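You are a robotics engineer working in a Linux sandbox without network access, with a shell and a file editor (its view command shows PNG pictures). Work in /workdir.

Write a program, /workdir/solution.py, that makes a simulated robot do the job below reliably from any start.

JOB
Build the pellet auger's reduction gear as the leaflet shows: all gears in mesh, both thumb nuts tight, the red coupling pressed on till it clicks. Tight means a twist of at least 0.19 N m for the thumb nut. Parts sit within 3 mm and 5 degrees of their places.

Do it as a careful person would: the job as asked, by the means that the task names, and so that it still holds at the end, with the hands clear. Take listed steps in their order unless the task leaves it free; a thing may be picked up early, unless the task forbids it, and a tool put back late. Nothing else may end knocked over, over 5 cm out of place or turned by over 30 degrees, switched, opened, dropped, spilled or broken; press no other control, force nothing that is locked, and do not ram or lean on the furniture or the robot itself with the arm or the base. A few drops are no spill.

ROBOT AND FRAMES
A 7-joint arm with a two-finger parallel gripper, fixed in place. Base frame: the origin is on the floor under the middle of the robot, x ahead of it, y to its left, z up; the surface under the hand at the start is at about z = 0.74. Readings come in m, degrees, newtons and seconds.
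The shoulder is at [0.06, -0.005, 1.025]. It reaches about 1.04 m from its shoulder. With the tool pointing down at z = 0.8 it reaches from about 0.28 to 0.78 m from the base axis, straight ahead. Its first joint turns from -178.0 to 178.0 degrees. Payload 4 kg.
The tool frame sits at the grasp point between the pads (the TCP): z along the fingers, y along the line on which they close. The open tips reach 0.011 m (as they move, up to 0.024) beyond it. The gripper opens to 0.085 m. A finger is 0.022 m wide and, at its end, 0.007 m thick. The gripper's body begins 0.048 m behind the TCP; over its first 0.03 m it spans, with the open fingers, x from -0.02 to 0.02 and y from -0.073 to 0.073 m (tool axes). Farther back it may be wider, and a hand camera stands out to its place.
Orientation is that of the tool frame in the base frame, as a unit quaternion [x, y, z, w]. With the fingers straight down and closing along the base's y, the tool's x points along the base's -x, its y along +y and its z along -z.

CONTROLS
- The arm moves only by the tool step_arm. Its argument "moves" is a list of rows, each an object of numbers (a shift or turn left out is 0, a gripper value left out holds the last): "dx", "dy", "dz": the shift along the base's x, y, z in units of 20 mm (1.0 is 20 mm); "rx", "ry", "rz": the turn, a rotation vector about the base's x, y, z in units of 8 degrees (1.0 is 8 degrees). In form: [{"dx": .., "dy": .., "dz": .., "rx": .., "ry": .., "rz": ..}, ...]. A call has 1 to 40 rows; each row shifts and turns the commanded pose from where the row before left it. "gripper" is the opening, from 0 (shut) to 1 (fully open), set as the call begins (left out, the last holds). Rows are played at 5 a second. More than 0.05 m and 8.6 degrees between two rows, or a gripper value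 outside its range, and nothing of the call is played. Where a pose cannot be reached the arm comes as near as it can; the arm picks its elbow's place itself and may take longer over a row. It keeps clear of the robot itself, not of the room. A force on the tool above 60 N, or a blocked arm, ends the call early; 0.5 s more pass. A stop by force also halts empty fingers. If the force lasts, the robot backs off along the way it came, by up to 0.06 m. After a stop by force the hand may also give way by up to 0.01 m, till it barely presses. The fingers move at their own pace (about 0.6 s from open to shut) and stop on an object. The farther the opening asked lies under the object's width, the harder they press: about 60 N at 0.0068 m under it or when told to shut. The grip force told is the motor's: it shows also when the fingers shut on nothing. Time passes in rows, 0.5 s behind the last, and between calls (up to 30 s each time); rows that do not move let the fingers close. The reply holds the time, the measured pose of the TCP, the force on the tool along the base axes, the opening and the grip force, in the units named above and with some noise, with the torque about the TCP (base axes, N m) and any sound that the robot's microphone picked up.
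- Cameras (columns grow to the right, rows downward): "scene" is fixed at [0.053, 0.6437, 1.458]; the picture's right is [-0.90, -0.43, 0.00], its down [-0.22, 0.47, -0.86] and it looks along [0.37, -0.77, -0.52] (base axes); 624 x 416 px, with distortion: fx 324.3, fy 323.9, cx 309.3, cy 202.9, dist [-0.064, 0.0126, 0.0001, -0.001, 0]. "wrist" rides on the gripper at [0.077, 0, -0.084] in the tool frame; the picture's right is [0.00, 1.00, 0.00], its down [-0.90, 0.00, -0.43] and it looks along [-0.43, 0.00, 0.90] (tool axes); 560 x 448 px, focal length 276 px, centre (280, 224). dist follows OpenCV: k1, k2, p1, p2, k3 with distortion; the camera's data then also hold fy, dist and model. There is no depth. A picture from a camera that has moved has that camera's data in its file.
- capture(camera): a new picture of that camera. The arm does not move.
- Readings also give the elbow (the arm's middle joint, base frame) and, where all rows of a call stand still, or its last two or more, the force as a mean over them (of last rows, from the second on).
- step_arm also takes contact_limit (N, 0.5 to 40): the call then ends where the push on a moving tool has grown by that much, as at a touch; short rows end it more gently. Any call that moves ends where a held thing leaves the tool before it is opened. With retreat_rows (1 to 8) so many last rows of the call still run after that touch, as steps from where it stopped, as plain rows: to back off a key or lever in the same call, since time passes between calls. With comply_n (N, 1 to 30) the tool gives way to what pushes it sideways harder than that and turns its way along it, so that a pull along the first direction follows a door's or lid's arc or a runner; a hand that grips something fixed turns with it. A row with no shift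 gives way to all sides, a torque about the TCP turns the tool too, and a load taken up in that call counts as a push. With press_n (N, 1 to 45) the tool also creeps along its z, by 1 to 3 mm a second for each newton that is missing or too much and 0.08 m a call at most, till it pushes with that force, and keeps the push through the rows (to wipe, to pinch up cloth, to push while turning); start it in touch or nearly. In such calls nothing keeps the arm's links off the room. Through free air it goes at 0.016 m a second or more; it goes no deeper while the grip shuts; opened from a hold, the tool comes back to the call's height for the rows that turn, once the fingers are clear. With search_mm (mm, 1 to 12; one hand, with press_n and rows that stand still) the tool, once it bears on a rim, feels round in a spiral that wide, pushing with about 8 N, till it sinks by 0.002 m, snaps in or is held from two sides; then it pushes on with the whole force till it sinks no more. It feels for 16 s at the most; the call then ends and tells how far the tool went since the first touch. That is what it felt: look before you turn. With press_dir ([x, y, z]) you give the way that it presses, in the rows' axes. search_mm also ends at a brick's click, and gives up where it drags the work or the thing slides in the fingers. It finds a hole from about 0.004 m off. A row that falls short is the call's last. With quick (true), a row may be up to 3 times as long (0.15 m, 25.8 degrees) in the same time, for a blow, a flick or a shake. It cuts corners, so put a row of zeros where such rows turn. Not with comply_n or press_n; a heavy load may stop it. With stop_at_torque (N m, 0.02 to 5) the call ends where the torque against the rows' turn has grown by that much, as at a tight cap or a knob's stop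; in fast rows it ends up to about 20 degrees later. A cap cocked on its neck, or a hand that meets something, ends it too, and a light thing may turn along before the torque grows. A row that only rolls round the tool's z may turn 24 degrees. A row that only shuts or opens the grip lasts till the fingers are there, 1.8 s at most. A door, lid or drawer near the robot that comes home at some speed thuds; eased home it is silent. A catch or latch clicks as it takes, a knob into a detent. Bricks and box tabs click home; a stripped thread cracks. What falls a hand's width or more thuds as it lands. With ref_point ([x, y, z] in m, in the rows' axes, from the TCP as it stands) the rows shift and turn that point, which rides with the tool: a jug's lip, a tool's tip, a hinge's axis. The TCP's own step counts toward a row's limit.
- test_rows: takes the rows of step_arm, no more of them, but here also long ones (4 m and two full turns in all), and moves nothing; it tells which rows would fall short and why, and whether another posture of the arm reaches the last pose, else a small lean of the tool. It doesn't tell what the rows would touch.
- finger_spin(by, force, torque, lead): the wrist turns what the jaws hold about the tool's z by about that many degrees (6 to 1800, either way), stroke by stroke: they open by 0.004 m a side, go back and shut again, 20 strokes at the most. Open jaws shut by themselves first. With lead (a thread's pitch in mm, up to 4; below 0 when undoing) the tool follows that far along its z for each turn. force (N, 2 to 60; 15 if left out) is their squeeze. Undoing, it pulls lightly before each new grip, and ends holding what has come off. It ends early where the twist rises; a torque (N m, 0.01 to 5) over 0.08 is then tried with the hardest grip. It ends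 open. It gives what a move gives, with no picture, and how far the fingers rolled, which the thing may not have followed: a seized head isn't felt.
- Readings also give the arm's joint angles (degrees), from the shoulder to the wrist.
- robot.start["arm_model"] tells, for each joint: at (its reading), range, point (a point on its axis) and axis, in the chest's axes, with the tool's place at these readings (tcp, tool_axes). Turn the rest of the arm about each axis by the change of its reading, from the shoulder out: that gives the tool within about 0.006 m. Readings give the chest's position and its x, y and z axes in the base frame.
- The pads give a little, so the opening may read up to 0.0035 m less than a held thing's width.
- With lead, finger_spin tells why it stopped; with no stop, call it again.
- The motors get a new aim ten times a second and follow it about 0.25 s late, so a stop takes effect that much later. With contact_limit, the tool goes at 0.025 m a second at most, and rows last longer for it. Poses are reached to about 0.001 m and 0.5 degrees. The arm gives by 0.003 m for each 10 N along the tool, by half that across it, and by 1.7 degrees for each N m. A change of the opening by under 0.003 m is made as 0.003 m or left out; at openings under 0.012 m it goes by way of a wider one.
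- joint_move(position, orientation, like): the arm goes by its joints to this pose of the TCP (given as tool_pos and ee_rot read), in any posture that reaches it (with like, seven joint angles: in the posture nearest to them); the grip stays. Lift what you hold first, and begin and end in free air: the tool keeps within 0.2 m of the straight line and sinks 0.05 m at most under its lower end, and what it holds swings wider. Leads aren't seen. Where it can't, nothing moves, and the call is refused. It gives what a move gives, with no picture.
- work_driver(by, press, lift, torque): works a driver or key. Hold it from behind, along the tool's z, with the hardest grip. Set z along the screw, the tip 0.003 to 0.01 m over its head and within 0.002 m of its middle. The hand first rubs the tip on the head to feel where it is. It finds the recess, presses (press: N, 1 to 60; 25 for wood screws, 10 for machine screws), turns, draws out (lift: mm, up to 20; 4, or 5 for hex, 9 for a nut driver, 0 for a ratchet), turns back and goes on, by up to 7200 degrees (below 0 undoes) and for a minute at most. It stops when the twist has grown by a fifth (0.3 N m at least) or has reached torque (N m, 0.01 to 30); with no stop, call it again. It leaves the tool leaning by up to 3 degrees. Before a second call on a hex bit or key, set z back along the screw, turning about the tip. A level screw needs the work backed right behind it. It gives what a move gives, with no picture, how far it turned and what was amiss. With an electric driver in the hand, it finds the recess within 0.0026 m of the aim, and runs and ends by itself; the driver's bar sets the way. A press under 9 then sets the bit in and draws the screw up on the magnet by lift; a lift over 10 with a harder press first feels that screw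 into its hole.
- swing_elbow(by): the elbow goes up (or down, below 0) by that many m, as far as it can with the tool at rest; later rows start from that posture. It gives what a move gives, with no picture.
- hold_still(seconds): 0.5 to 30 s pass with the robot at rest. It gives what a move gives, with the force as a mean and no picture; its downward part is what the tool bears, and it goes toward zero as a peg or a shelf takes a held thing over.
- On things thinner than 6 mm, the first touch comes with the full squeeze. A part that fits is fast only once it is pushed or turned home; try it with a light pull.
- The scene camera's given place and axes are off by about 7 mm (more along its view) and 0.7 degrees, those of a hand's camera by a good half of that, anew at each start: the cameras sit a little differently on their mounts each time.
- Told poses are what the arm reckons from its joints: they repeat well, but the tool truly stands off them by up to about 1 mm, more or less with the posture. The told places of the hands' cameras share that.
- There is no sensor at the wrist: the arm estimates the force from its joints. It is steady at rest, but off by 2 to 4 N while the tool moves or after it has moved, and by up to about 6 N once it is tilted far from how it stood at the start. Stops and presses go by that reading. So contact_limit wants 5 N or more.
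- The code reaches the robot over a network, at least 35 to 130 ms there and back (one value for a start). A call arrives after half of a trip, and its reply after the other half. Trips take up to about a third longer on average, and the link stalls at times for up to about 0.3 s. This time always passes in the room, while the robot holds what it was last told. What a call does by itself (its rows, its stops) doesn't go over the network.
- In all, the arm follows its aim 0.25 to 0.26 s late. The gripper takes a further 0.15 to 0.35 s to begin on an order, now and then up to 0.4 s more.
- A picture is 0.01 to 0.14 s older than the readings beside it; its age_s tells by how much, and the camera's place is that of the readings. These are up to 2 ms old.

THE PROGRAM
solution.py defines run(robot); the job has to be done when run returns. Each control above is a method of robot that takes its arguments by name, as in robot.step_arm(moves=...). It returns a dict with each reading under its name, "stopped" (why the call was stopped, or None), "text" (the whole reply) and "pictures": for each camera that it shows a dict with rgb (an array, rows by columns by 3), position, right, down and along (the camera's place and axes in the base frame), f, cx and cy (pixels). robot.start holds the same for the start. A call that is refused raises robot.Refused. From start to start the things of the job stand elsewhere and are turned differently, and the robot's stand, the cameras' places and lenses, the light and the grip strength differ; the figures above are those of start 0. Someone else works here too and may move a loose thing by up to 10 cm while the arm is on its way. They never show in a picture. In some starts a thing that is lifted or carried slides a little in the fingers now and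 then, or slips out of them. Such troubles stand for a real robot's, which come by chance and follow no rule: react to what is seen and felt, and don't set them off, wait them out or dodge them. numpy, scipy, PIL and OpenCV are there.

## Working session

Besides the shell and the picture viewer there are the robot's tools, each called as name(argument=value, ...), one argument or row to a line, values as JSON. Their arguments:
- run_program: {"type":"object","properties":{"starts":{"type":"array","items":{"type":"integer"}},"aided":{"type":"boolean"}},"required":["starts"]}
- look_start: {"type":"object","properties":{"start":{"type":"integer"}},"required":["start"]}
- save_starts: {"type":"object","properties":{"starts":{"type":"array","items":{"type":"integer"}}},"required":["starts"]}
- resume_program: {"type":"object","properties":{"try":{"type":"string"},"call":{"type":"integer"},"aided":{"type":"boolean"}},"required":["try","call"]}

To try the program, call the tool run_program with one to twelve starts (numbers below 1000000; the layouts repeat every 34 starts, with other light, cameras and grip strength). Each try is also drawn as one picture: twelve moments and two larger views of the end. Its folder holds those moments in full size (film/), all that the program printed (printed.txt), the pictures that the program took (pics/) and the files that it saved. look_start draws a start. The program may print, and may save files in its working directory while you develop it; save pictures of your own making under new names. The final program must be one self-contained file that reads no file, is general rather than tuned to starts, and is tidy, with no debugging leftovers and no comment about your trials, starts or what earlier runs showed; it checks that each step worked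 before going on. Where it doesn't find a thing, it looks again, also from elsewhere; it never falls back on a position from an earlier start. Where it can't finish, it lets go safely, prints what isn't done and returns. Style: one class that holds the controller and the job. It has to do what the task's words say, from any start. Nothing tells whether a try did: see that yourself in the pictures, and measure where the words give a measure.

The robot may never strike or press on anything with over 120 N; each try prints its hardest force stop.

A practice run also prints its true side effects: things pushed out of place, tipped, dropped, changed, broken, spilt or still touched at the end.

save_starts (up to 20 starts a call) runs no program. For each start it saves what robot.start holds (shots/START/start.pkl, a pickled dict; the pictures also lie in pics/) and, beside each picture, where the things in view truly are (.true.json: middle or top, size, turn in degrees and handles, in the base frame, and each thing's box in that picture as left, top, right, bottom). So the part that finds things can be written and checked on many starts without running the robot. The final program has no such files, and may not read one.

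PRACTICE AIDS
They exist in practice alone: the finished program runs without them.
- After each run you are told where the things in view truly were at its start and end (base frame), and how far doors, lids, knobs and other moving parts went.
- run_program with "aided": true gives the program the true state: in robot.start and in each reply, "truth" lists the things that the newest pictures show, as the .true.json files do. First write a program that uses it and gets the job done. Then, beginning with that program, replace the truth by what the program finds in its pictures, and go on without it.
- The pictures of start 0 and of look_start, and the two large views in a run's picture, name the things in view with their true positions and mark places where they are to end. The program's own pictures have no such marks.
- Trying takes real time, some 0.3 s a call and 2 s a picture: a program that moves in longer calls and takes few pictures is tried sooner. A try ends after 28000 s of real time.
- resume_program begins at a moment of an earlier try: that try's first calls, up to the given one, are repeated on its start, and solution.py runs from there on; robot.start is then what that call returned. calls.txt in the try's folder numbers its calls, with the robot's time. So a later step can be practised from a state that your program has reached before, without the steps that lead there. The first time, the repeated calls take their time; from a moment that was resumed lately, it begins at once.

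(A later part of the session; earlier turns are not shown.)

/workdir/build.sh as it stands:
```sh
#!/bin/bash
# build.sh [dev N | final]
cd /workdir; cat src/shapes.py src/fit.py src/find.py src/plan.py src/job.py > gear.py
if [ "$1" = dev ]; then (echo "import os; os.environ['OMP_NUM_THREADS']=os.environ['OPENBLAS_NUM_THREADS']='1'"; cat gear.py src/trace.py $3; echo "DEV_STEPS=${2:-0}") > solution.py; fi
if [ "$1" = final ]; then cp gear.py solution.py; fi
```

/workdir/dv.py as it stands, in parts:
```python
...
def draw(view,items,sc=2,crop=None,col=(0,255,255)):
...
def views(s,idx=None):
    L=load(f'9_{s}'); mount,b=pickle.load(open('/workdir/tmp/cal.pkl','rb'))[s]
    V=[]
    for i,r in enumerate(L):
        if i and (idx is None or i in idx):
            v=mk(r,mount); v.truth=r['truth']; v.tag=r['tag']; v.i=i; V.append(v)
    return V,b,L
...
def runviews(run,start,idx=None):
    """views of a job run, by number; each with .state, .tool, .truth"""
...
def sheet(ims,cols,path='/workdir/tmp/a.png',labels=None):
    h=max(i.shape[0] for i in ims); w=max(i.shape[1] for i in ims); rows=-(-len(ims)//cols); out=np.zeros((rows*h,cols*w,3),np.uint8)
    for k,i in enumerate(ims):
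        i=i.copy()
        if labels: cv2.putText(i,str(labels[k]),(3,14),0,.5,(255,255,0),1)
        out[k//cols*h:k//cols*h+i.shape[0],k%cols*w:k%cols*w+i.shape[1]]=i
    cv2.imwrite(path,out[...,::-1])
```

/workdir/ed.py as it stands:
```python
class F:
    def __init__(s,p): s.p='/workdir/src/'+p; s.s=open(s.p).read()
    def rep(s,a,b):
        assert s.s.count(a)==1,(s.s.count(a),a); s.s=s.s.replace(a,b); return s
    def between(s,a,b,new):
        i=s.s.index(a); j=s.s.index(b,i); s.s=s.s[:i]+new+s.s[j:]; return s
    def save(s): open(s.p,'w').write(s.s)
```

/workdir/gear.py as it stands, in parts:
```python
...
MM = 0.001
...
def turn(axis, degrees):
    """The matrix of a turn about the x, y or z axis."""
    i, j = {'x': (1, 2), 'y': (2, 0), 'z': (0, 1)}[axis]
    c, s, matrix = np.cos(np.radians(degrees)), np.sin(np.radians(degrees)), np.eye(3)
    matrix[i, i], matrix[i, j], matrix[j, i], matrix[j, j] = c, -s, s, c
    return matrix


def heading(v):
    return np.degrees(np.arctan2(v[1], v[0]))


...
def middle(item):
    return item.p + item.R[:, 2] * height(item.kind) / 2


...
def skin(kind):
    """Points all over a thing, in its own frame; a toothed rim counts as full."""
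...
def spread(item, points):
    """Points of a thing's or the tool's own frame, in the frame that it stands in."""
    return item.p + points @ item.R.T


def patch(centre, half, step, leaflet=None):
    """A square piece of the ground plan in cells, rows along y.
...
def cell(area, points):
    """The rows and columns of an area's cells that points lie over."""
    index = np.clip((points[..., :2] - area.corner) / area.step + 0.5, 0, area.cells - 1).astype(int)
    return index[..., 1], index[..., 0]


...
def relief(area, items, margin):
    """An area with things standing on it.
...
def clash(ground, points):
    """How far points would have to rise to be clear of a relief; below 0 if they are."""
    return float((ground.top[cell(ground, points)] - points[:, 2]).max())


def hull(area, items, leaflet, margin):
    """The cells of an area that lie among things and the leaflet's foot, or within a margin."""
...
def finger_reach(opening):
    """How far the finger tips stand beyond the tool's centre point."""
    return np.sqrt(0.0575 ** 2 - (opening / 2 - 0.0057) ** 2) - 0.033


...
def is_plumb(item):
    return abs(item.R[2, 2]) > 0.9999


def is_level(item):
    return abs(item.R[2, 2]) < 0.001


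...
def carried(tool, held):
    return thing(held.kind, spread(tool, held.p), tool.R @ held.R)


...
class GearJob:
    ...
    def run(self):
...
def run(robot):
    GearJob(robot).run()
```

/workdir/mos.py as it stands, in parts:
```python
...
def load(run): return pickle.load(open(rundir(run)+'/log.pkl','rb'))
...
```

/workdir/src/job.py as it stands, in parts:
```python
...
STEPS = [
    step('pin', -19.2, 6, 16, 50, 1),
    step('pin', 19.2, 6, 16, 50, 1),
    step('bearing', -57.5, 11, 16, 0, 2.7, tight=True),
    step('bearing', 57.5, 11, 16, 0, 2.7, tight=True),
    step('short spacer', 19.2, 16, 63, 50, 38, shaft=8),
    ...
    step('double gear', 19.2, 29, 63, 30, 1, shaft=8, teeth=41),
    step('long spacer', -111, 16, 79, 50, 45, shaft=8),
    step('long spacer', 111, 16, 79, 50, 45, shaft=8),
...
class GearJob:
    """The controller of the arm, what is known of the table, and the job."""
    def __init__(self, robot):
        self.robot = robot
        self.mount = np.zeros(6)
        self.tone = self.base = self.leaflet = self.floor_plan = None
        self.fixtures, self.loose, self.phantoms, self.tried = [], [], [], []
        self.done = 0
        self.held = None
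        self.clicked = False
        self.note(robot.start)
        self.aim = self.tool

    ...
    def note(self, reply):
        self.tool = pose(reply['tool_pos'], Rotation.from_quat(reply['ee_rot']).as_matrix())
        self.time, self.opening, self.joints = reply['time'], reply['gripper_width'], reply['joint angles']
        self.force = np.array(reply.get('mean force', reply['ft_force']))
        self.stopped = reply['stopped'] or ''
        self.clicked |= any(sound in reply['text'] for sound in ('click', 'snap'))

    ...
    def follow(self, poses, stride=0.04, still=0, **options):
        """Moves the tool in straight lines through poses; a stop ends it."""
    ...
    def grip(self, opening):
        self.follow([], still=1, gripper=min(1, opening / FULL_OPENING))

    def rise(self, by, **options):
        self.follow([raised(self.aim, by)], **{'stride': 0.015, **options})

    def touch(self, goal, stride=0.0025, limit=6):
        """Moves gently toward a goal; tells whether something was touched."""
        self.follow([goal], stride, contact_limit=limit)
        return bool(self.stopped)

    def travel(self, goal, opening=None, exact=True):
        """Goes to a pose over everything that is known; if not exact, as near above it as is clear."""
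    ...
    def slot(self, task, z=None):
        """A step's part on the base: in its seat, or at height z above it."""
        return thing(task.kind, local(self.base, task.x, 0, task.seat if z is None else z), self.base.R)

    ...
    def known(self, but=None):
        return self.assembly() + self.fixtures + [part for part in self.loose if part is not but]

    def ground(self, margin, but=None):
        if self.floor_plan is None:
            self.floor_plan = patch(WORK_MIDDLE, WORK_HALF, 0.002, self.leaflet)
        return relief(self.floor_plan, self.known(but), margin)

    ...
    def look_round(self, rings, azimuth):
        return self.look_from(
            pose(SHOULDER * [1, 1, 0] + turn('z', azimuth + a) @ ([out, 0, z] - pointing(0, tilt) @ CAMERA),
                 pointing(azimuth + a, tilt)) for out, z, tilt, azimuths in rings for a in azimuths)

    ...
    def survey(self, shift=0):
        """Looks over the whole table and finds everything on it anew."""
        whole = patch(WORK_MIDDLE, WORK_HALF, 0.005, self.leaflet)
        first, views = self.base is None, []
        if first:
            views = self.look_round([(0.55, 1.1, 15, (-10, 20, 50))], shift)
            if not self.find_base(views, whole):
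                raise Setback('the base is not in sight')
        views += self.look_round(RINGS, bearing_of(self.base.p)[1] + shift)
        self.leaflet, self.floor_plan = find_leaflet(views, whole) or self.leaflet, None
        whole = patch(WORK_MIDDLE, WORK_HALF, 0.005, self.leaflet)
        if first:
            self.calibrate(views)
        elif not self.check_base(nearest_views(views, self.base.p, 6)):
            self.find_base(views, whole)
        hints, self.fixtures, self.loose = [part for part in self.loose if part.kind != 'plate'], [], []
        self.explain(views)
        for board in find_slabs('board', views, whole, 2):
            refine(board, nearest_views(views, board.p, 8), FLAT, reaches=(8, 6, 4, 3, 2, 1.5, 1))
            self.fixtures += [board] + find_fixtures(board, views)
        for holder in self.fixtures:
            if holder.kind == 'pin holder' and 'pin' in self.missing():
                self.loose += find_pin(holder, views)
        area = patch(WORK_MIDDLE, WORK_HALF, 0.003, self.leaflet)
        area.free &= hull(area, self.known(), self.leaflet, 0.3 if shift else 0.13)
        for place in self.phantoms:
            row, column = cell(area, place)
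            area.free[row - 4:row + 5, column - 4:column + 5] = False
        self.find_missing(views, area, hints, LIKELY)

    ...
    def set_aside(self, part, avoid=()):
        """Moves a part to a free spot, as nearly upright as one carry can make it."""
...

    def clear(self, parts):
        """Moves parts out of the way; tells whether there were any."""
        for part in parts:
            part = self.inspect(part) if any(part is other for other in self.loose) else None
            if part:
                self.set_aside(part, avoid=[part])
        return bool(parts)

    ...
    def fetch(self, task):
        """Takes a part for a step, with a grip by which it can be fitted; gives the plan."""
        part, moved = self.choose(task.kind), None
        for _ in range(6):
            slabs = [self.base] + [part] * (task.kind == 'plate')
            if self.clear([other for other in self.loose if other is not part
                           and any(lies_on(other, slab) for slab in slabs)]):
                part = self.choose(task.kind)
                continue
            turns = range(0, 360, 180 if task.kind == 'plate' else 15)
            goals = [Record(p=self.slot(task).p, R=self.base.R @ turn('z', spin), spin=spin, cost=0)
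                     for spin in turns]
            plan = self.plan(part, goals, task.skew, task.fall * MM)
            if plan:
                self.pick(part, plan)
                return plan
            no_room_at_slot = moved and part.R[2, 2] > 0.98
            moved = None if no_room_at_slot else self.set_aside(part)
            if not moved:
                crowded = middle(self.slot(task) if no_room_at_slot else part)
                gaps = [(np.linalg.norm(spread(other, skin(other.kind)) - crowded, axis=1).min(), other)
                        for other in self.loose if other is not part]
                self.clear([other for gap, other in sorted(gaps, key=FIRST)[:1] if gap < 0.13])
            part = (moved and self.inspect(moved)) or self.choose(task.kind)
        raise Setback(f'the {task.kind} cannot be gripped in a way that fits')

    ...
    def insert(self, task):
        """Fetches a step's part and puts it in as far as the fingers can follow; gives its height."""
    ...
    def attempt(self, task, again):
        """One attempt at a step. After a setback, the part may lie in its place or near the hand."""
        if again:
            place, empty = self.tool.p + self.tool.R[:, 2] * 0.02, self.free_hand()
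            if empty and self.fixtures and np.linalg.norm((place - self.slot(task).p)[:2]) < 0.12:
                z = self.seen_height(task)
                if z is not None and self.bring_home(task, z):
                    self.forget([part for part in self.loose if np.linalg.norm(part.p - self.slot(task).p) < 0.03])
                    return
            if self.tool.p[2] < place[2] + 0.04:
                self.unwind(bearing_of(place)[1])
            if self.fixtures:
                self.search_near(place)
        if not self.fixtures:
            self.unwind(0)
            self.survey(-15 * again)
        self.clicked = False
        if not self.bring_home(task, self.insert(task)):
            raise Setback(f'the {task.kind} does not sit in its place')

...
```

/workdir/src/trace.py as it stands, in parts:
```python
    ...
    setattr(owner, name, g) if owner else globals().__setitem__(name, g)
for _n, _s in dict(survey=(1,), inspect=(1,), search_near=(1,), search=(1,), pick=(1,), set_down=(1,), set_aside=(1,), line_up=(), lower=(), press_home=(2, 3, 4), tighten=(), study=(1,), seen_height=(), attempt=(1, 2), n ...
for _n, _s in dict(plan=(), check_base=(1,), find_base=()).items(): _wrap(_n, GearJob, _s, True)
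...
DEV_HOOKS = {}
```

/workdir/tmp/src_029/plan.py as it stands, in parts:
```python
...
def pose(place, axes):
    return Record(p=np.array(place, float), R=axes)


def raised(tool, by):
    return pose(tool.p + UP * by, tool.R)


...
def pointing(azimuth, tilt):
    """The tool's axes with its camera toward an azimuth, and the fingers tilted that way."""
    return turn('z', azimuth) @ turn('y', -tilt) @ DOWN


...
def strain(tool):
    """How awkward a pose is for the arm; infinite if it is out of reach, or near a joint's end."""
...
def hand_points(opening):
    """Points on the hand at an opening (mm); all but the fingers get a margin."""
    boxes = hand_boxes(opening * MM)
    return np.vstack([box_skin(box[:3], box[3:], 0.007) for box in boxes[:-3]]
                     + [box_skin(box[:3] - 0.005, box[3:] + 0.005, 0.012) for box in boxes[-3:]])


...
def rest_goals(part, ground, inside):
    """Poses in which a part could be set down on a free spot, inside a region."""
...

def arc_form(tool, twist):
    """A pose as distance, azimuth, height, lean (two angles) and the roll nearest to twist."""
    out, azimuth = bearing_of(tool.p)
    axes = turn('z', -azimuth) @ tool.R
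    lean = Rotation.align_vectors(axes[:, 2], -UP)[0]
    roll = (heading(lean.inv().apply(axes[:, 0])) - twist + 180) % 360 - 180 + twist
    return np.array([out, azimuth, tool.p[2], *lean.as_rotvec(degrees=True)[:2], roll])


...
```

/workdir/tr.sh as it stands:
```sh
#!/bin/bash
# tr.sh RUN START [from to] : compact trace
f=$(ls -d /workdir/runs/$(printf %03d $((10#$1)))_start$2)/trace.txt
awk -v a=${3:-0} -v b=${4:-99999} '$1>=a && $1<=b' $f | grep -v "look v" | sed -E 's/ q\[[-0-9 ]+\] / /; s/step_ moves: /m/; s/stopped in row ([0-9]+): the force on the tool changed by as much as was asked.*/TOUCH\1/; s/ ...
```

```bash
cd /workdir && cat > e1.py <<'EOF'
from ed import F
f=F('plan.py')
f.rep('''def arc_form(tool, twist):''','''def plan_drag(part, ground):
    """How the shut fingers, resting on a low part that is hemmed in, can draw it into the open.

    Gives the tool's pose, its stroke and the part's shift, or None. A part that rolls follows
    by half of the stroke, so the stroke ends before it has rolled out from under the tips.
    """
    points = spread(part, skin(part.kind)[::3])
    low, high = points[:, 2].min(), points[:, 2].max()
    if high - low > 0.03 or not (is_plumb(part) or is_level(part)):
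        return None
    flat = abs(ground.top - low) < 0.004
    room = (ndimage.distance_transform_edt(flat) - ndimage.distance_transform_edt(~flat)) * ground.step
    before, best = room[cell(ground, points)].clip(None, 0.02), Record(gain=0.0005, tool=None)
    for azimuth, ahead in product(range(0, 360, 15), np.arange(-8, 8, 2) * MM):
        way = turn('z', azimuth)[:, 0]
        place = np.r_[(middle(part) + way * ahead)[:2], high + finger_reach(0)]
        tool = min((pose(place, pointing(azimuth + spin, 0)) for spin in (0, 180)), key=strain)
        stroke = way * 2 * (0.008 - ahead)
        shift = (stroke + stroke @ part.R[:, 2] * part.R[:, 2]) / 2 if is_level(part) else stroke
        after = np.array([room[cell(ground, points + shift * share)] for share in (0.3, 0.6, 1)])
        gain = after[-1].clip(None, 0.02).mean() - before.mean()
        if gain > best.gain and after.min() > min(before.min() - MM, MM) and strain(tool) < np.inf:
            hand = spread(tool, hand_points(0))
            if max(clash(ground, hand + stroke * share) for share in (0, 0.5, 1)) < -MM:
                best = Record(gain=gain, tool=tool, stroke=stroke, shift=shift)
    return best if best.tool else None


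def arc_form(tool, twist):''')
f.save()
f=F('job.py')
f.rep('''    def clear(self, parts):''','''    def drag(self, part):
        """Draws a part that is hemmed in into the open; gives it as it should then lie, or None."""
        plan = plan_drag(part, relief(patch(middle(part), 0.2, MM, self.leaflet), self.known(but=part), MM))
        if not plan:
            return None
        self.grip(0)
        self.travel(raised(plan.tool, 0.015))
        if self.touch(raised(plan.tool, -0.003), 0.0015):
            start = raised(self.aim, -0.002)
            self.follow([start, pose(start.p + plan.stroke, start.R)], 0.002, still=2, contact_limit=25)
            part.p = part.p + plan.shift
        self.rise(0.02, stride=0.004)
        return part

    def clear(self, parts):''')
f.rep("moved = None if no_room_at_slot else self.set_aside(part)\n","moved = None if no_room_at_slot else self.set_aside(part) or self.drag(part)\n")
f.rep('''            views = self.look_round([(0.55, 1.1, 15, (-10, 20, 50))], shift)
''','''            views = self.look_round([(0.55, 1.1, 15, (-10, 20, 50)), (0.42, 1.1, 8, (35, 0))], shift)
''')
f.rep("self.survey(-15 * again)","self.survey((0, -15, 15, -30, 30)[again % 5])")
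f.save()
EOF
python3 e1.py && sed -i "s/uncover=(), check_hold=()/uncover=(), check_hold=(), drag=(1,)/" src/trace.py && ./build.sh && cat > tmp/d1.py <<'EOF'
import sys; sys.path.insert(0,'/workdir')
from dv import *
V=runviews(30,132,[128]); st=V[128].state
class R: start=dict(tool_pos=[.4,0,1],ee_rot=[0,1,0,0],time=0,gripper_width=.085,ft_force=[0,0,0],stopped=None,text='',**{'joint angles':[0]*7})
j=GearJob(R); j.__dict__.update({k:st[k] for k in ('base','loose','fixtures','leaflet','done')})
part=min((p for p in j.loose if p.kind=='long spacer'),key=lambda p:abs(p.R[2,2]))
for k in range(3):
    t=time.time(); plan=plan_drag(part, relief(patch(middle(part), 0.2, MM, j.leaflet), j.known(but=part), MM)); print(time.time()-t, middle(part), part.R[:,2])
    if not plan: break
    print('gain',plan.gain*1e3,'tool',(plan.tool.p-middle(part))*1e3,heading(plan.tool.R[:,0]),'stroke',plan.stroke*1e3,'shift',plan.shift*1e3)
    part.p=part.p+plan.shift
    task=STEPS[9]; goals=[Record(p=j.slot(task).p,R=j.base.R@turn('z',s),spin=s,cost=0) for s in range(0,360,15)]
    p=j.plan(part,goals,task.skew,task.fall*MM); print('direct',p and p.cost)
    g=relief(j.floor_plan,j.known(but=part),.004); p=j.plan(part,rest_goals(part,g,hull(g,j.known(but=part)[:1]+j.fixtures,j.leaflet,0)),180,.003); print('aside',p and p.cost)
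EOF
OMP_NUM_THREADS=1 python3 tmp/d1.py; cat tmp/h4.py; grep -n "53[0-9]\.\|54[0-5]\." runs/030_start132/calls.txt | head -20
```

```text
0.11178469657897949 [0.54 0.37 0.75] [ 0.92 -0.4   0.  ]
gain 6.55554833142233 tool [ 6.93  4.   32.96] 30.000000000000004 stroke [-27.71 -16.     0.  ] shift [-22.59  -4.21  -0.  ]
direct 4.73848387760979
aside 3.266955400121858
0.07013797760009766 [0.52 0.37 0.75] [ 0.92 -0.4   0.  ]
import sys; sys.path.insert(0,'/workdir')
from dv import *
H=pickle.load(open('tmp/held.pkl','rb')); ims=[]
for k,seq in H.items():
    for q in seq:
        if (k[1],q[0]['n']) in ((7,37),(9,63),(3,89)):
            h=q[0]['state']['held']
            for i,d in enumerate(q[:3]):
                v=make_view(d['picture'],d['tool'],d['opening'],d['state']['mount'])
                c=carried(d['tool'],h)
                ims.append(draw(v,[],3,(middle(c),60)))
            if len(q)<3: ims.append(ims[-1]*0)
sheet(ims,3)
362:362 532.0 s step_arm
363:363 533.2 s step_arm
364:364 534.9 s step_arm
365:365 535.7 s step_arm
366:366 535.7 s capture
367:367 538.5 s step_arm
368:368 538.5 s capture
369:369 540.9 s step_arm
370:370 541.0 s capture
371:371 543.2 s step_arm
372:372 543.2 s capture
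373:373 545.4 s step_arm
374:374 545.4 s capture
```

```bash
cd /workdir && cat > tmp/hk132.py <<'EOF'
def _h132(j):
    f = open('/workdir/runs/030_start132/views.pkl', 'rb')
    while True:
        d = _pk.load(f)
        if d['n'] == 124: break
    j.__dict__.update(d['state'])
    attempt = j.attempt
    def limited(task, again):
        if j.done >= 11: raise RuntimeError('dev end')
        attempt(task, again)
    j.attempt = limited
    j.run()
DEV_HOOKS[132] = _h132
EOF
./build.sh dev 0 tmp/hk132.py; for s in 117 119 120 121 124 125 127 128 129 131 132; do echo "== $s: holds $(grep -c 'check_hold -> True' runs/030_start$s/trace.txt) aside $(grep -c 'set_aside <' runs/030_start$s/trace.txt) surveys $(grep -c ' survey [-0-9]' runs/030_start$s/trace.txt) near $(grep -c 'search_near \[' runs/030_start$s/trace.txt)"; grep -B1 'check_hold -> True' runs/030_start$s/trace.txt | grep fit_held | cut -c1-150; grep '!!' runs/030_start$s/trace.txt | head -4; done
```

```text
== 117: holds 2 aside 0 surveys 1 near 1
 158.9    fit_held [v36,v37,v38] -> <held pin [ 0.2  0.  47.8] a-0.0 m0.34>
 166.5    fit_held [v39,v40,v41] -> <held pin [ 0.2  0.  43.8] a-0.0 m0.64>
 347.3   !! the short spacer is no longer where it was
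== 119: holds 1 aside 3 surveys 1 near 0
 200.3    fit_held [v47,v48,v49] -> <held pin [-0.2 -0.  42.4] a-0.0 m0.35>
== 120: holds 1 aside 1 surveys 1 near 1
 263.6    fit_held [v50,v51,v52] -> <held pin [-0.2  0.  55.9] a-0.0 m0.34>
 712.1   !! the plate is no longer where it was
== 121: holds 1 aside 3 surveys 1 near 0
 491.5    fit_held [v93,v94,v95] -> <held double gear [ 2.8  0.  35. ] a-0.0 m0.53>
== 124: holds 1 aside 3 surveys 1 near 2
 641.7    fit_held [v140,v141,v142] -> <held long spacer [ 0.   0.  37.6] a-0.0 m0.74>
 313.0   !! the bearing slipped from the fingers
 855.7    !! the bearing slipped from the fingers
== 125: holds 5 aside 0 surveys 1 near 1
 214.2    fit_held [v49,v50,v51] -> <held pin [-0.2  0.  43.2] a-0.0 m0.29>
 246.4    fit_held [v54,v55,v56] -> <held pin [-0.2  0.  59.2] a-0.0 m0.19>
 636.4    fit_held [v131,v132,v133] -> <held double gear [ 3.2  0.  34.8] a-0.0 m0.51>
 678.1    fit_held [v143,v144,v145] -> <held long spacer [-0.1  0.  37.5] a-0.0 m0.68>
 771.2    fit_held [v163,v164,v165] -> <held pinion [ 0.   0.  76.9] a-0.0 m0.71>
 311.6   !! the bearing is no longer where it was
== 127: holds 2 aside 0 surveys 1 near 1
 473.8    fit_held [v86,v87,v88] -> <held short spacer [ 0.6  0.  26. ] a-50.0 m0.75>
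 616.5    fit_held [v124,v125,v126] -> <held double gear [ 0.  -0.  34.4] a-0.0 m0.24>
 355.9   !! the bearing is no longer where it was
== 128: holds 1 aside 0 surveys 1 near 1
1131.6    fit_held [v193,v194,v195] -> <held nut [ 0.1  0.  31.8] a-0.0 m0.45>
 700.8   !! the bearing is no longer where it was
== 129: holds 0 aside 0 surveys 1 near 1
 456.7   !! the short spacer is no longer where it was
== 131: holds 3 aside 3 surveys 2 near 3
 718.6    fit_held [v157,v158,v159] -> <held double gear [-0.2  0.  34.2] a-0.0 m0.14>
 807.3    fit_held [v179,v180,v181] -> <held long spacer [17.7  0.  43.2] a50.0 m0.30>
 929.7    fit_held [v208,v209,v210] -> <held bearing [ 0.1 -0.  25.3] a-0.0 m0.20>
 283.1   !! the bearing slipped from the fingers
 324.6   !! the bearing slipped from the fingers
1025.0   !! the bearing slipped from the fingers
== 132: holds 0 aside 61 surveys 1 near 10
 384.0   !! the wheel is no longer where it was
 639.6  !! the long spacer cannot be gripped in a way that fits
 722.4  !! the long spacer cannot be gripped in a way that fits
 805.3  !! the long spacer cannot be gripped in a way that fits
```

resume_program(
  try="030_start132",
  call=365,
  aided=true,
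)

```text
start 132: the program ran to its end; ended at 675 s after 89 calls; force stops 0; side effects: none; picture: runs/031_start132/film.png
truly, at the start (base frame, m): gear base middle [0.472, 0.504, 0.779], turned -40.0 degrees; sealed bearing middle [0.075, 0.478, 0.744], turned 35.0 degrees; sealed bearing middle [0.268, 0.41, 0.754], turned 153.0 degrees; axle pin middle [0.235, 0.571, 0.78], turned -45.0 degrees; double gear middle [0.125, 0.731, 0.765], turned -172.0 degrees; short spacer middle [0.135, 0.391, 0.746], turned 47.0 degrees; long spacer middle [0.349, 0.719, 0.76], turned -82.0 degrees; sealed bearing middle [0.578, -0.01, 0.744], turned -43.0 degrees; sealed bearing middle [0.62, 0.124, 0.756], turned -23.0 degrees; axle pin middle [0.567, 0.309, 0.78], turned -51.0 degrees; double gear middle [0.523, 0.239, 0.765], turned -97.0 degrees; short spacer middle [0.394, 0.279, 0.746], turned 91.0 degrees; long spacer middle [0.543, 0.375, 0.749], turned -113.0 degrees; brass gear wheel middle [0.223, 0.839, 0.778], turned 141.0 degrees; motor pinion middle [0.29, 0.234, 0.775], turned 163.0 degrees; bearing plate middle [0.305, 0.422, 0.745], turned -174.0 degrees
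truly, at the end (base frame, m): gear base middle [0.472, 0.504, 0.779], turned -40.0 degrees; sealed bearing middle [0.516, 0.467, 0.755], turned -48.0 degrees; axle pin middle [0.487, 0.491, 0.775], turned -75.0 degrees; double gear middle [0.487, 0.491, 0.782], turned 112.0 degrees; short spacer middle [0.457, 0.516, 0.789], turned 48.0 degrees; long spacer middle [0.556, 0.433, 0.776], turned -122.0 degrees; sealed bearing middle [0.578, -0.01, 0.744], turned -43.0 degrees; sealed bearing middle [0.62, 0.124, 0.756], turned -23.0 degrees; axle pin middle [0.457, 0.516, 0.774], turned -25.0 degrees; double gear middle [0.457, 0.515, 0.769], turned -127.0 degrees; long spacer middle [0.388, 0.574, 0.776], turned -7.0 degrees; brass gear wheel middle [0.428, 0.541, 0.789], turned -155.0 degrees; motor pinion middle [0.29, 0.234, 0.775], turned 163.0 degrees; bearing plate middle [0.305, 0.422, 0.745], turned -174.0 degrees; thumb nut middle [0.058, 0.682, 0.752], turned -13.0 degrees; drive coupling middle [0.149, 0.436, 0.752], turned -137.0 degrees
dev end
sim 675 real 236 cpu 9 MB 188
```

```bash
cd /workdir && W=210 ./tr.sh 31 132 535 625 | cut -c1-210 | head -70
```

```text
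 538.3   .1 m10, g: 1 p[.4791 .3993 .8636] e[-.4 -.8 .2] .3 F[-1.1 0. .3] w.0852 
 540.8   .3 m9, g: 1 p[.5539 .3057 .8634] e[.3 0. -0.] .4 F[-1.4 -.1 .2] w.0852 
 540.8   find_parts [long spacer] -> [<long spacer [.5246 .3824 .7497] t90 m.60 q1.86>]
 540.8   study <long spacer [.5246 .3824 .7497] t90 m.60 q1.86>
 543.1    .5 m7, g: 1 p[.473 .3191 .8635] e[-.1 .1 -.3] .0 F[-1. -.9 .4] w.0852 
 545.3    .7 m8, g: 1 p[.5629 .3892 .8634] e[-.7 -.8 -.4] .1 F[-1.5 -.8 1.2] w.0852 
 545.3   study -> <long spacer [.5245 .3825 .7488] t90 m.66 q2.10>
 545.3  inspect -> <long spacer [.5245 .3825 .7488] t90 m.66 q2.10> cpu1.5
 545.3  plan  -> None
 545.3  set_aside <long spacer [.5245 .3825 .7488] t90 m.66 q2.10>
 545.3   plan  -> None
 545.3  drag <long spacer [.5245 .3825 .7488] t90 m.66 q2.10>
 549.2   .9 m1, g: .0 p[.5629 .3892 .8635] F[-1.5 -.7 1.4] w.0 
 551.2   .10 m7 p[.5501 .3781 .7963] e[-.1 -.2 -.5] .3 F[-.6 -1.2 .7] w.0 
 554.1   .11 m12, cl: 6 p[.5503 .3783 .7809] e[.1 0. 2.1] .3 F[-1.2 -2.4 4.2] w.0 
 555.8   .12 m6 p[.5498 .3779 .798] e[-.5 -.4 -2.9] .1 F[-1.7 -.4 -.7] w.0 
 555.8  drag -> <long spacer [.5245 .3825 .7488] t90 m.66 q2.10>
 555.8  inspect <long spacer [.5245 .3825 .7488] t90 m.66 q2.10>
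 558.0   .13 m8, g: 1 p[.5533 .3063 .8637] e[-.1 .3 .8] .3 F[-.8 0. .3] w.0852 
 560.4   .15 m9, g: 1 p[.4797 .4008 .8634] e[.4 .4 .5] .3 F[-.7 -1. .6] w.0852 
 560.4   find_parts [long spacer] -> [<long spacer [.5245 .3824 .7494] t90 m.60 q1.76>]
 560.4   study <long spacer [.5245 .3824 .7494] t90 m.60 q1.76>
 562.7    .17 m7, g: 1 p[.4734 .3193 .8638] e[.3 .2 .3] .3 F[-1.3 1.4 0.] w.0852 
 564.9    .19 m8, g: 1 p[.564 .3897 .8639] e[.4 -.4 .4] .5 F[-.5 -.2 -.1] w.0852 
 564.9   study -> <long spacer [.5245 .3823 .7488] t90 m.70 q2.10>
 564.9  inspect -> <long spacer [.5245 .3823 .7488] t90 m.70 q2.10> cpu1.3
 564.9  plan  -> None
 564.9  set_aside <long spacer [.5245 .3823 .7488] t90 m.70 q2.10>
 564.9   plan  -> None
 564.9  drag <long spacer [.5245 .3823 .7488] t90 m.70 q2.10>
 568.1   .21 m1, g: .0 p[.5639 .3898 .8639] F[-.8 0. -.2] w.0 
 570.1   .22 m7 p[.5499 .3782 .797] e[-.3 .1 .2] .1 F[-.6 .3 -.8] w.0 
 573.5   .23 m13, cl: 6 p[.5499 .3782 .781] e[-.3 .1 2.2] .1 F[-1.3 -.5 2.1] w.0 TOUCH13
 578.2   .24 m21, cl: 25 p[.5244 .3636 .7811] e[2.2 1.4 2.1] .3 F[1.4 .1 3.2] w.0 
 579.9   .25 m6 p[.5232 .363 .7987] e[-1.2 -.6 -2.4] .3 F[-1.4 -.8 -.3] w.0 
 579.9  drag -> <long spacer [.5019 .3781 .7488] t90 m.70 q2.10>
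 579.9  inspect <long spacer [.5019 .3781 .7488] t90 m.70 q2.10>
 581.9   .26 m7, g: 1 p[.5358 .3051 .8637] e[.3 .5 .3] .3 F[-1.4 -.6 1.1] w.0852 
 584.3   .28 m9, g: 1 p[.4596 .398 .8634] e[-.2 .3 0.] .4 F[-.8 -.7 .8] w.0852 
 584.3   find_parts [long spacer] -> [<long spacer [.5446 .3616 .7494] t90 m.61 q1.94>]
 584.3   study <long spacer [.5446 .3616 .7494] t90 m.61 q1.94>
 587.3    .30 m7, g: 1 p[.4589 .316 .8647] e[-.3 -.1 .8] .4 F[-1.2 -.1 .7] w.0852 
 589.5    .32 m8, g: 1 p[.5488 .388 .8639] e[0. -.2 -0.] .2 F[-2. -.7 -.2] w.0852 
 589.5   study -> <long spacer [.5071 .3778 .7488] t90 m.68 q2.20>
 589.5  inspect -> <long spacer [.5071 .3778 .7488] t90 m.68 q2.20> cpu2.1
 589.5  plan  -> <plan c4.81 skew40 tilt50 held[15.9 -0. 44.3] w18 lift.0 q[88. 68. 56. -141.] goal[.3868 .5743 .756] gt0 q[44. 39. 80. 64.]>
 589.5  pick <long spacer [.5071 .3778 .7488] t90 m.68 q2.20>
 591.9   .34 swing by: .3 p[.5489 .3881 .8642] F[-2. -.4 0.] w.0852 out of reach, approached as far as the arm can: row 1
 596.9   .35 m19, g: .32 p[.5035 .3784 .7945] e[-.6 -.6 -.6] .3 F[-2.8 .3 .2] w.0281 
 599.6   .36 swing by: .3 p[.5038 .3786 .7948] F[-4.1 -.1 .9] w.0281 out of reach, approached as far as the arm can: row 1
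 600.4   .38 m1 p[.5027 .3795 .7909] e[-.4 .3 -.2] .4 F[-3.9 .8 -.1] w.0281 
 602.1   .39 m6, cl: 8 p[.5031 .3794 .7648] e[-0. .2 -.3] .3 F[-3. .5 2.5] w.0281 
 603.1   .40 m2 p[.5031 .3792 .765] e[-0. -0. -.1] .2 F[-2.9 1.3 1.4] w.0281 
 604.2   .41 m1, g: .0 p[.5031 .3793 .765] F[-2.8 1.2 1.2] w.018 
 605.9   .43 m5 p[.5032 .3796 .7854] e[.1 .4 .4] .2 L29.2 F[-2.3 .9 -.2] w.018 
 607.0   .44 m3 p[.503 .3793 .8103] e[-.1 -0. .1] .0 L54.1 F[-4.3 .6 -.4] w.018 
 607.0   check_hold 
 607.0    fit_held [v14] -> <held long spacer [16. -0. 44.3] a40.0 m.48>
 607.0   check_hold -> False
 607.0  line_up 
 613.9   .46 m31 p[.3717 .5813 .8854] e[-.4 .1 .2] .2 L101.1 F[-2. .1 1.2] w.018 
 614.9   .47 swing by: .3 p[.3719 .5812 .8855] L101.2 F[-2.1 -.2 1.5] w.018 out of reach, approached as far as the arm can: row 1
 614.9   check_hold 
 614.9    fit_held [v15] -> <held long spacer [14.5 0. 45.6] a40.0 m.34>
 617.0    .49 m7 p[.3334 .5348 .9356] e[.2 -.6 .1] .0 L151.3 F[-2.4 .6 -.4] w.018 
 619.1    .51 m9 p[.4036 .6179 .9352] e[-7. -9.1 -.3] .2 L151.0 F[-3.7 -.3 .4] w.018 out of reach, approached as far as the arm can: row 6 (row 6: joint 4 at its end (1 is at the shoulder); short by .012 m and 
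 619.1    fit_held [v15,v16,v17] -> <held long spacer [14.5 0. 45.6] a40.0 m.30>
 619.1   check_hold -> True
 621.4   .53 m7 p[.3704 .5823 .8846] e[.1 .3 -.6] .3 L100.4 F[-2.2 1.1 .4] w.018 
 621.4   check_base [v18] -> True <base [.4724 .5029 .74] t0 y-40.1 m.63>
```

```bash
cd /workdir && cat > e1.py <<'EOF'
from ed import F
F('job.py').rep("if self.touch(raised(plan.tool, -0.003), 0.0015):","if self.touch(raised(plan.tool, -0.007), 0.0015):").save()
EOF
python3 e1.py && ./build.sh && OMP_NUM_THREADS=1 python3 tmp/hc.py 30 31 && cat > tmp/h5.py <<'EOF'
import sys,os,glob; sys.path.insert(0,'/workdir')
from dv import *
np.set_printoptions(precision=1)
for f in sorted(glob.glob('/workdir/tmp/carry/3[01]_*.pkl')):
    for q in pickle.load(open(f,'rb')):
        if q[0]['true'] is None: continue
        h0=q[0]['held']
        est=[(middle(d['held'])-middle(h0))*1e3 for d in q]; tr=[None if d['true'] is None else (d['true']-q[0]['true'])*1e3 for d in q]
        if max(abs(e).max() for e in est)>0 or max(abs(t[[0,2]]).max() for t in tr if t is not None)>2.5:
            print(os.path.basename(f)[:-4],h0.kind,'a%.0f'%heading(-h0.R[[2,0],2]),'v%d'%q[0]['n'],' '.join('%s/%s'%('%.0f,%.0f'%tuple(e[[0,2]]),'?' if t is None else '%.0f,%.0f'%tuple(t[[0,2]])) for e,t in zip(est,tr)))
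EOF
python3 tmp/h5.py
```

```text
30_117 pin a-0 v35 0,0/0,0 0,0/0,0 -0,4/-0,1 -0,4/0,0 -0,4/-0,1 0,1/0,1 0,1/-0,1 0,1/-0,1 0,1/-0,0
30_119 pin a-0 v45 0,0/0,0 0,0/0,1 0,0/1,1 -0,4/1,1 -0,4/0,1 0,0/1,1 0,0/1,1
30_120 pin a-0 v49 0,0/0,0 0,0/0,-0 7,0/0,0 7,0/0,-0 -0,12/0,-0 -0,12/0,-0 -0,12/0,0
30_121 double gear a-0 v91 0,0/0,0 0,0/0,0 0,0/3,1 3,0/3,1 3,0/3,1 3,0/3,1 3,0/3,1
30_124 long spacer a-0 v138 0,0/0,0 0,0/-0,0 0,0/-0,-2 0,-2/-0,-1 0,-2/-1,-2 0,-2/-0,-2 0,-2/-0,-2
30_125 pin a-0 v47 0,0/0,0 0,0/0,1 0,0/0,1 -0,7/0,1 -0,7/0,1 0,0/0,1 0,0/0,17 0,0/1,17 0,16/0,17 0,16/1,17 0,16/0,17 0,16/1,17
30_125 double gear a-0 v130 0,0/0,0 0,0/3,1 3,0/2,1 3,0/3,1 3,0/3,1 3,0/3,1 3,0/3,0
30_125 long spacer a-0 v141 0,0/0,0 0,0/1,0 0,0/0,-2 0,-2/-0,-2 0,-2/-0,-2 0,-2/1,-2 0,-2/0,-2
30_125 pinion a-0 v161 0,0/0,0 0,0/-1,-1 0,0/-0,2 0,2/-1,3 0,2/-0,2 0,2/0,3 0,2/0,3
30_127 short spacer a-50 v84 0,0/0,0 0,0/0,0 0,0/0,0 2,-2/1,0 2,-2/-0,-0 2,-2/1,-0 2,-2/0,-0
30_127 double gear a-0 v122 0,0/0,0 0,0/1,-0 0,0/0,0 -0,2/1,0 -0,2/0,0 0,0/0,1 0,0/0,1
30_131 double gear a-0 v155 0,0/0,0 0,0/-0,-1 0,0/-1,-1 -2,-0/-0,-1 -2,-0/-1,-1 0,0/-0,-0 0,0/-1,-1
30_131 long spacer a50 v177 0,0/0,0 0,0/-1,0 0,0/-0,0 -2,2/-0,0 -2,2/-0,0 -2,2/0,-0 -2,2/0,0
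30_131 bearing a-0 v206 0,0/0,0 0,0/-1,-0 0,0/-0,-0 -0,2/-0,-1 -0,2/-1,0 0,0/-0,-0 0,0/-0,-0
31_132 long spacer a40 v13 0,0/0,0 0,0/-0,0 0,0/-0,-0 -2,1/-0,-0 -2,1/0,0 -2,1/0,-0 -2,1/0,-0
```

```bash
cd /workdir && W=190 ./tr.sh 30 120 252 300 | head -60; cat > tmp/h6.py <<'EOF'
import sys; sys.path.insert(0,'/workdir')
from dv import *
ims=[];lab=[]
for a in sys.argv[2:]:
    s,ns=a.split(':'); ns=[int(n) for n in ns.split(',')]; V=runviews(int(sys.argv[1]),int(s),ns); h=V[ns[0]].state['held']
    for n in ns:
        v=V[n]; c=carried(v.tool,h); ims.append(draw(v,[],2.5,(middle(c),55))); lab.append(f'{s} v{n}')
sheet(ims,6,labels=lab)
EOF
python3 tmp/h6.py 30 120:49,50,51,52,53,54 125:47,48,49,50,51,52 125:47,53,54,55,56,57
```

```text
 254.1   .151 m10, cl: 8 p[.6014 -.304 .7937] e[-.3 1.2 -1.3] .2 F[-.1 1.5 -1.4] w.0176 
 255.0   .152 m2 p[.6016 -.3056 .7959] e[-.1 -.4 .9] .4 F[-.7 1.2 -1.2] w.0176 
 256.2   .153 m1, g: .0 p[.6019 -.3051 .7958] F[-.5 .9 -.6] w.0077 
 257.9   .155 m5 p[.6028 -.3057 .8163] e[1.1 -.5 .9] .1 L32.4 F[.7 1.3 -.4] w.0077 
 259.1   .156 m3 p[.6024 -.3054 .8407] e[-.4 .3 -.6] .1 L56.8 F[-.8 .6 -1.] w.0077 
 259.1   check_hold 
 259.1    fit_held [v50] -> <held pin [6.9 0. 43.9] a-.0 m.49>
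 261.2    .158 m7 p[.5419 -.3054 .8902] e[-.8 .1 -.9] .0 L106.3 F[1.7 -0. .3] w.0077 
 263.6    .160 m9 p[.6628 -.306 .8915] e[.1 -.3 .4] .0 L107.6 F[1.3 .8 .1] w.0077 
 263.6    fit_held [v50,v51,v52] -> <held pin [-.2 0. 55.9] a-.0 m.34>
 263.6   check_hold -> True
 263.6  line_up 
 266.8   .162 m12 p[.5946 -.1007 .8336] e[.2 -.1 -.3] .2 L37.7 F[1.8 1.1 -.4] w.0077 
 266.8   check_hold 
 266.8    fit_held [v53] -> <held pin [-.2 0. 55.9] a-.0 m.25>
 266.8   check_hold -> False
 266.8   check_base [v54] -> True <base [.5943 -.081 .74] t0 y-90.1 m.67>
 268.6   .165 m4, cl: 8 p[.5941 -.1002 .819] e[-.3 .1 .1] .1 L23.1 F[.6 2. .4] w.0077 
 268.6   check_base [v55] -> True <base [.5941 -.0808 .74] t0 y-90.2 m.63>
 269.9   .167 m3, cl: 8 p[.5946 -.1006 .8151] e[.3 -.5 .2] .4 L19.2 F[.4 .8 -.2] w.0077 
 269.9  lower 
 271.6   .168 m6, cl: 6 p[.5943 -.1006 .8001] e[-.1 -.4 -.1] .1 L4.2 F[.1 1.7 -.8] w.0077 
 271.6  lower -> True
 272.8  .169 m1, g: .18 p[.5942 -.1006 .8001] F[0. 1.7 -.6] w.0163 
 272.8  bring_home 4.219
 272.8   seen_height 
 274.6    .170 m6 p[.5944 -.1002 .8524] e[.1 .2 -0.] .1 F[1.1 1.9 .8] w.0163 
 275.8    .171 m1, g: .59 p[.5944 -.1002 .8524] F[1.1 2.1 .9] w.0506 
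 277.8    .172 m7, g: 1 p[.5848 -.0378 .8943] e[.2 .1 -.2] .3 F[-.4 1.6 0.] w.0851 
 280.2    .174 m9, g: 1 p[.5631 -.1563 .8944] e[-.4 -.3 -.1] .3 F[.7 .2 .9] w.0851 
 280.2    check_base [v56,v57] -> True <base [.594 -.0815 .74] t0 y-90.2 m.69>
 280.2    find_on_axis [v56,v57] -> <pin [.5941 -.1003 .7476] t0 m.62 q1.25>
 280.2   seen_height -> 7.558
 280.2  bring_home -> True
 280.2 attempt <bearing -57.5 11> 0
 280.2  inspect <bearing [.6977 -.0731 .7399] t1 m.75 q2.45>
 282.8   .176 m8, g: 1 p[.652 -.1285 .8575] e[.5 -0. .4] .3 F[-0. .6 .6] w.0851 
 285.0   .178 m8, g: 1 p[.6646 -.0091 .8571] e[.4 0. -0.] .2 F[1.5 1.2 -.1] w.0851 
 285.0   find_parts [bearing] -> [<bearing [.6973 -.0729 .7408] t0 m.66 q2.27>]
 285.0   study <bearing [.6973 -.0729 .7408] t0 m.66 q2.27>
 285.0   study -> <bearing [.6973 -.0729 .74] t0 m.66 q2.27>
 285.0  inspect -> <bearing [.6973 -.0729 .74] t0 m.66 q2.27>
 285.0  plan  -> <plan c1.82 skew0 tilt0 held[-0. -0. 26.6] w26 lift2.5 q[59. 0. 61. 6.] goal[.5942 -.024 .751] gt0 q[87. 0. 45. -43.]>
 285.0  pick <bearing [.6973 -.0729 .74] t0 m.66 q2.27>
 288.2   .180 m8, g: .42 p[.6978 -.0732 .797] e[.5 -.3 .4] .2 F[1.1 1.2 .8] w.0355 
 289.1   .182 m1 p[.697 -.0724 .7927] e[-.1 .3 .1] .2 F[-.4 2.5 1.5] w.0355 
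 290.9   .183 m6, cl: 8 p[.6969 -.0724 .7662] e[-.2 .3 -.4] .4 F[-.1 1.7 .2] w.0355 
 291.9   .184 m2 p[.6969 -.0723 .7677] e[-.2 .4 1.1] .3 F[-.6 .8 -.7] w.0355 
 293.1   .185 m1, g: .0 p[.6969 -.0723 .7675] F[-.7 .8 -.6] w.0256 
 294.8   .187 m5 p[.6977 -.0727 .7874] e[.8 -.4 -.2] .1 L19.7 F[-1.3 .3 -2.5] w.0256 
 295.9   .188 m3 p[.697 -.0724 .8119] e[-.1 0. -.7] .1 L44.2 F[.3 .6 .7] w.0256 
 295.9   check_hold 
 295.9    fit_held [v62] -> <held bearing [.2 0. 27.7] a-.0 m.74>
 295.9   check_hold -> False
 295.9  line_up 
 299.2   .190 m13 p[.5934 -.0243 .805] e[-.7 -.5 -.7] .5 L37.3 F[-.4 -.6 .3] w.0256 
 299.2   check_hold 
 299.2    fit_held [v63] -> <held bearing [.2 0. 27.7] a-.0 m.38>
 299.2   check_hold -> False
 299.2   check_base [v64] -> True <base [.5943 -.081 .74] t0 y-90.2 m.70>
```

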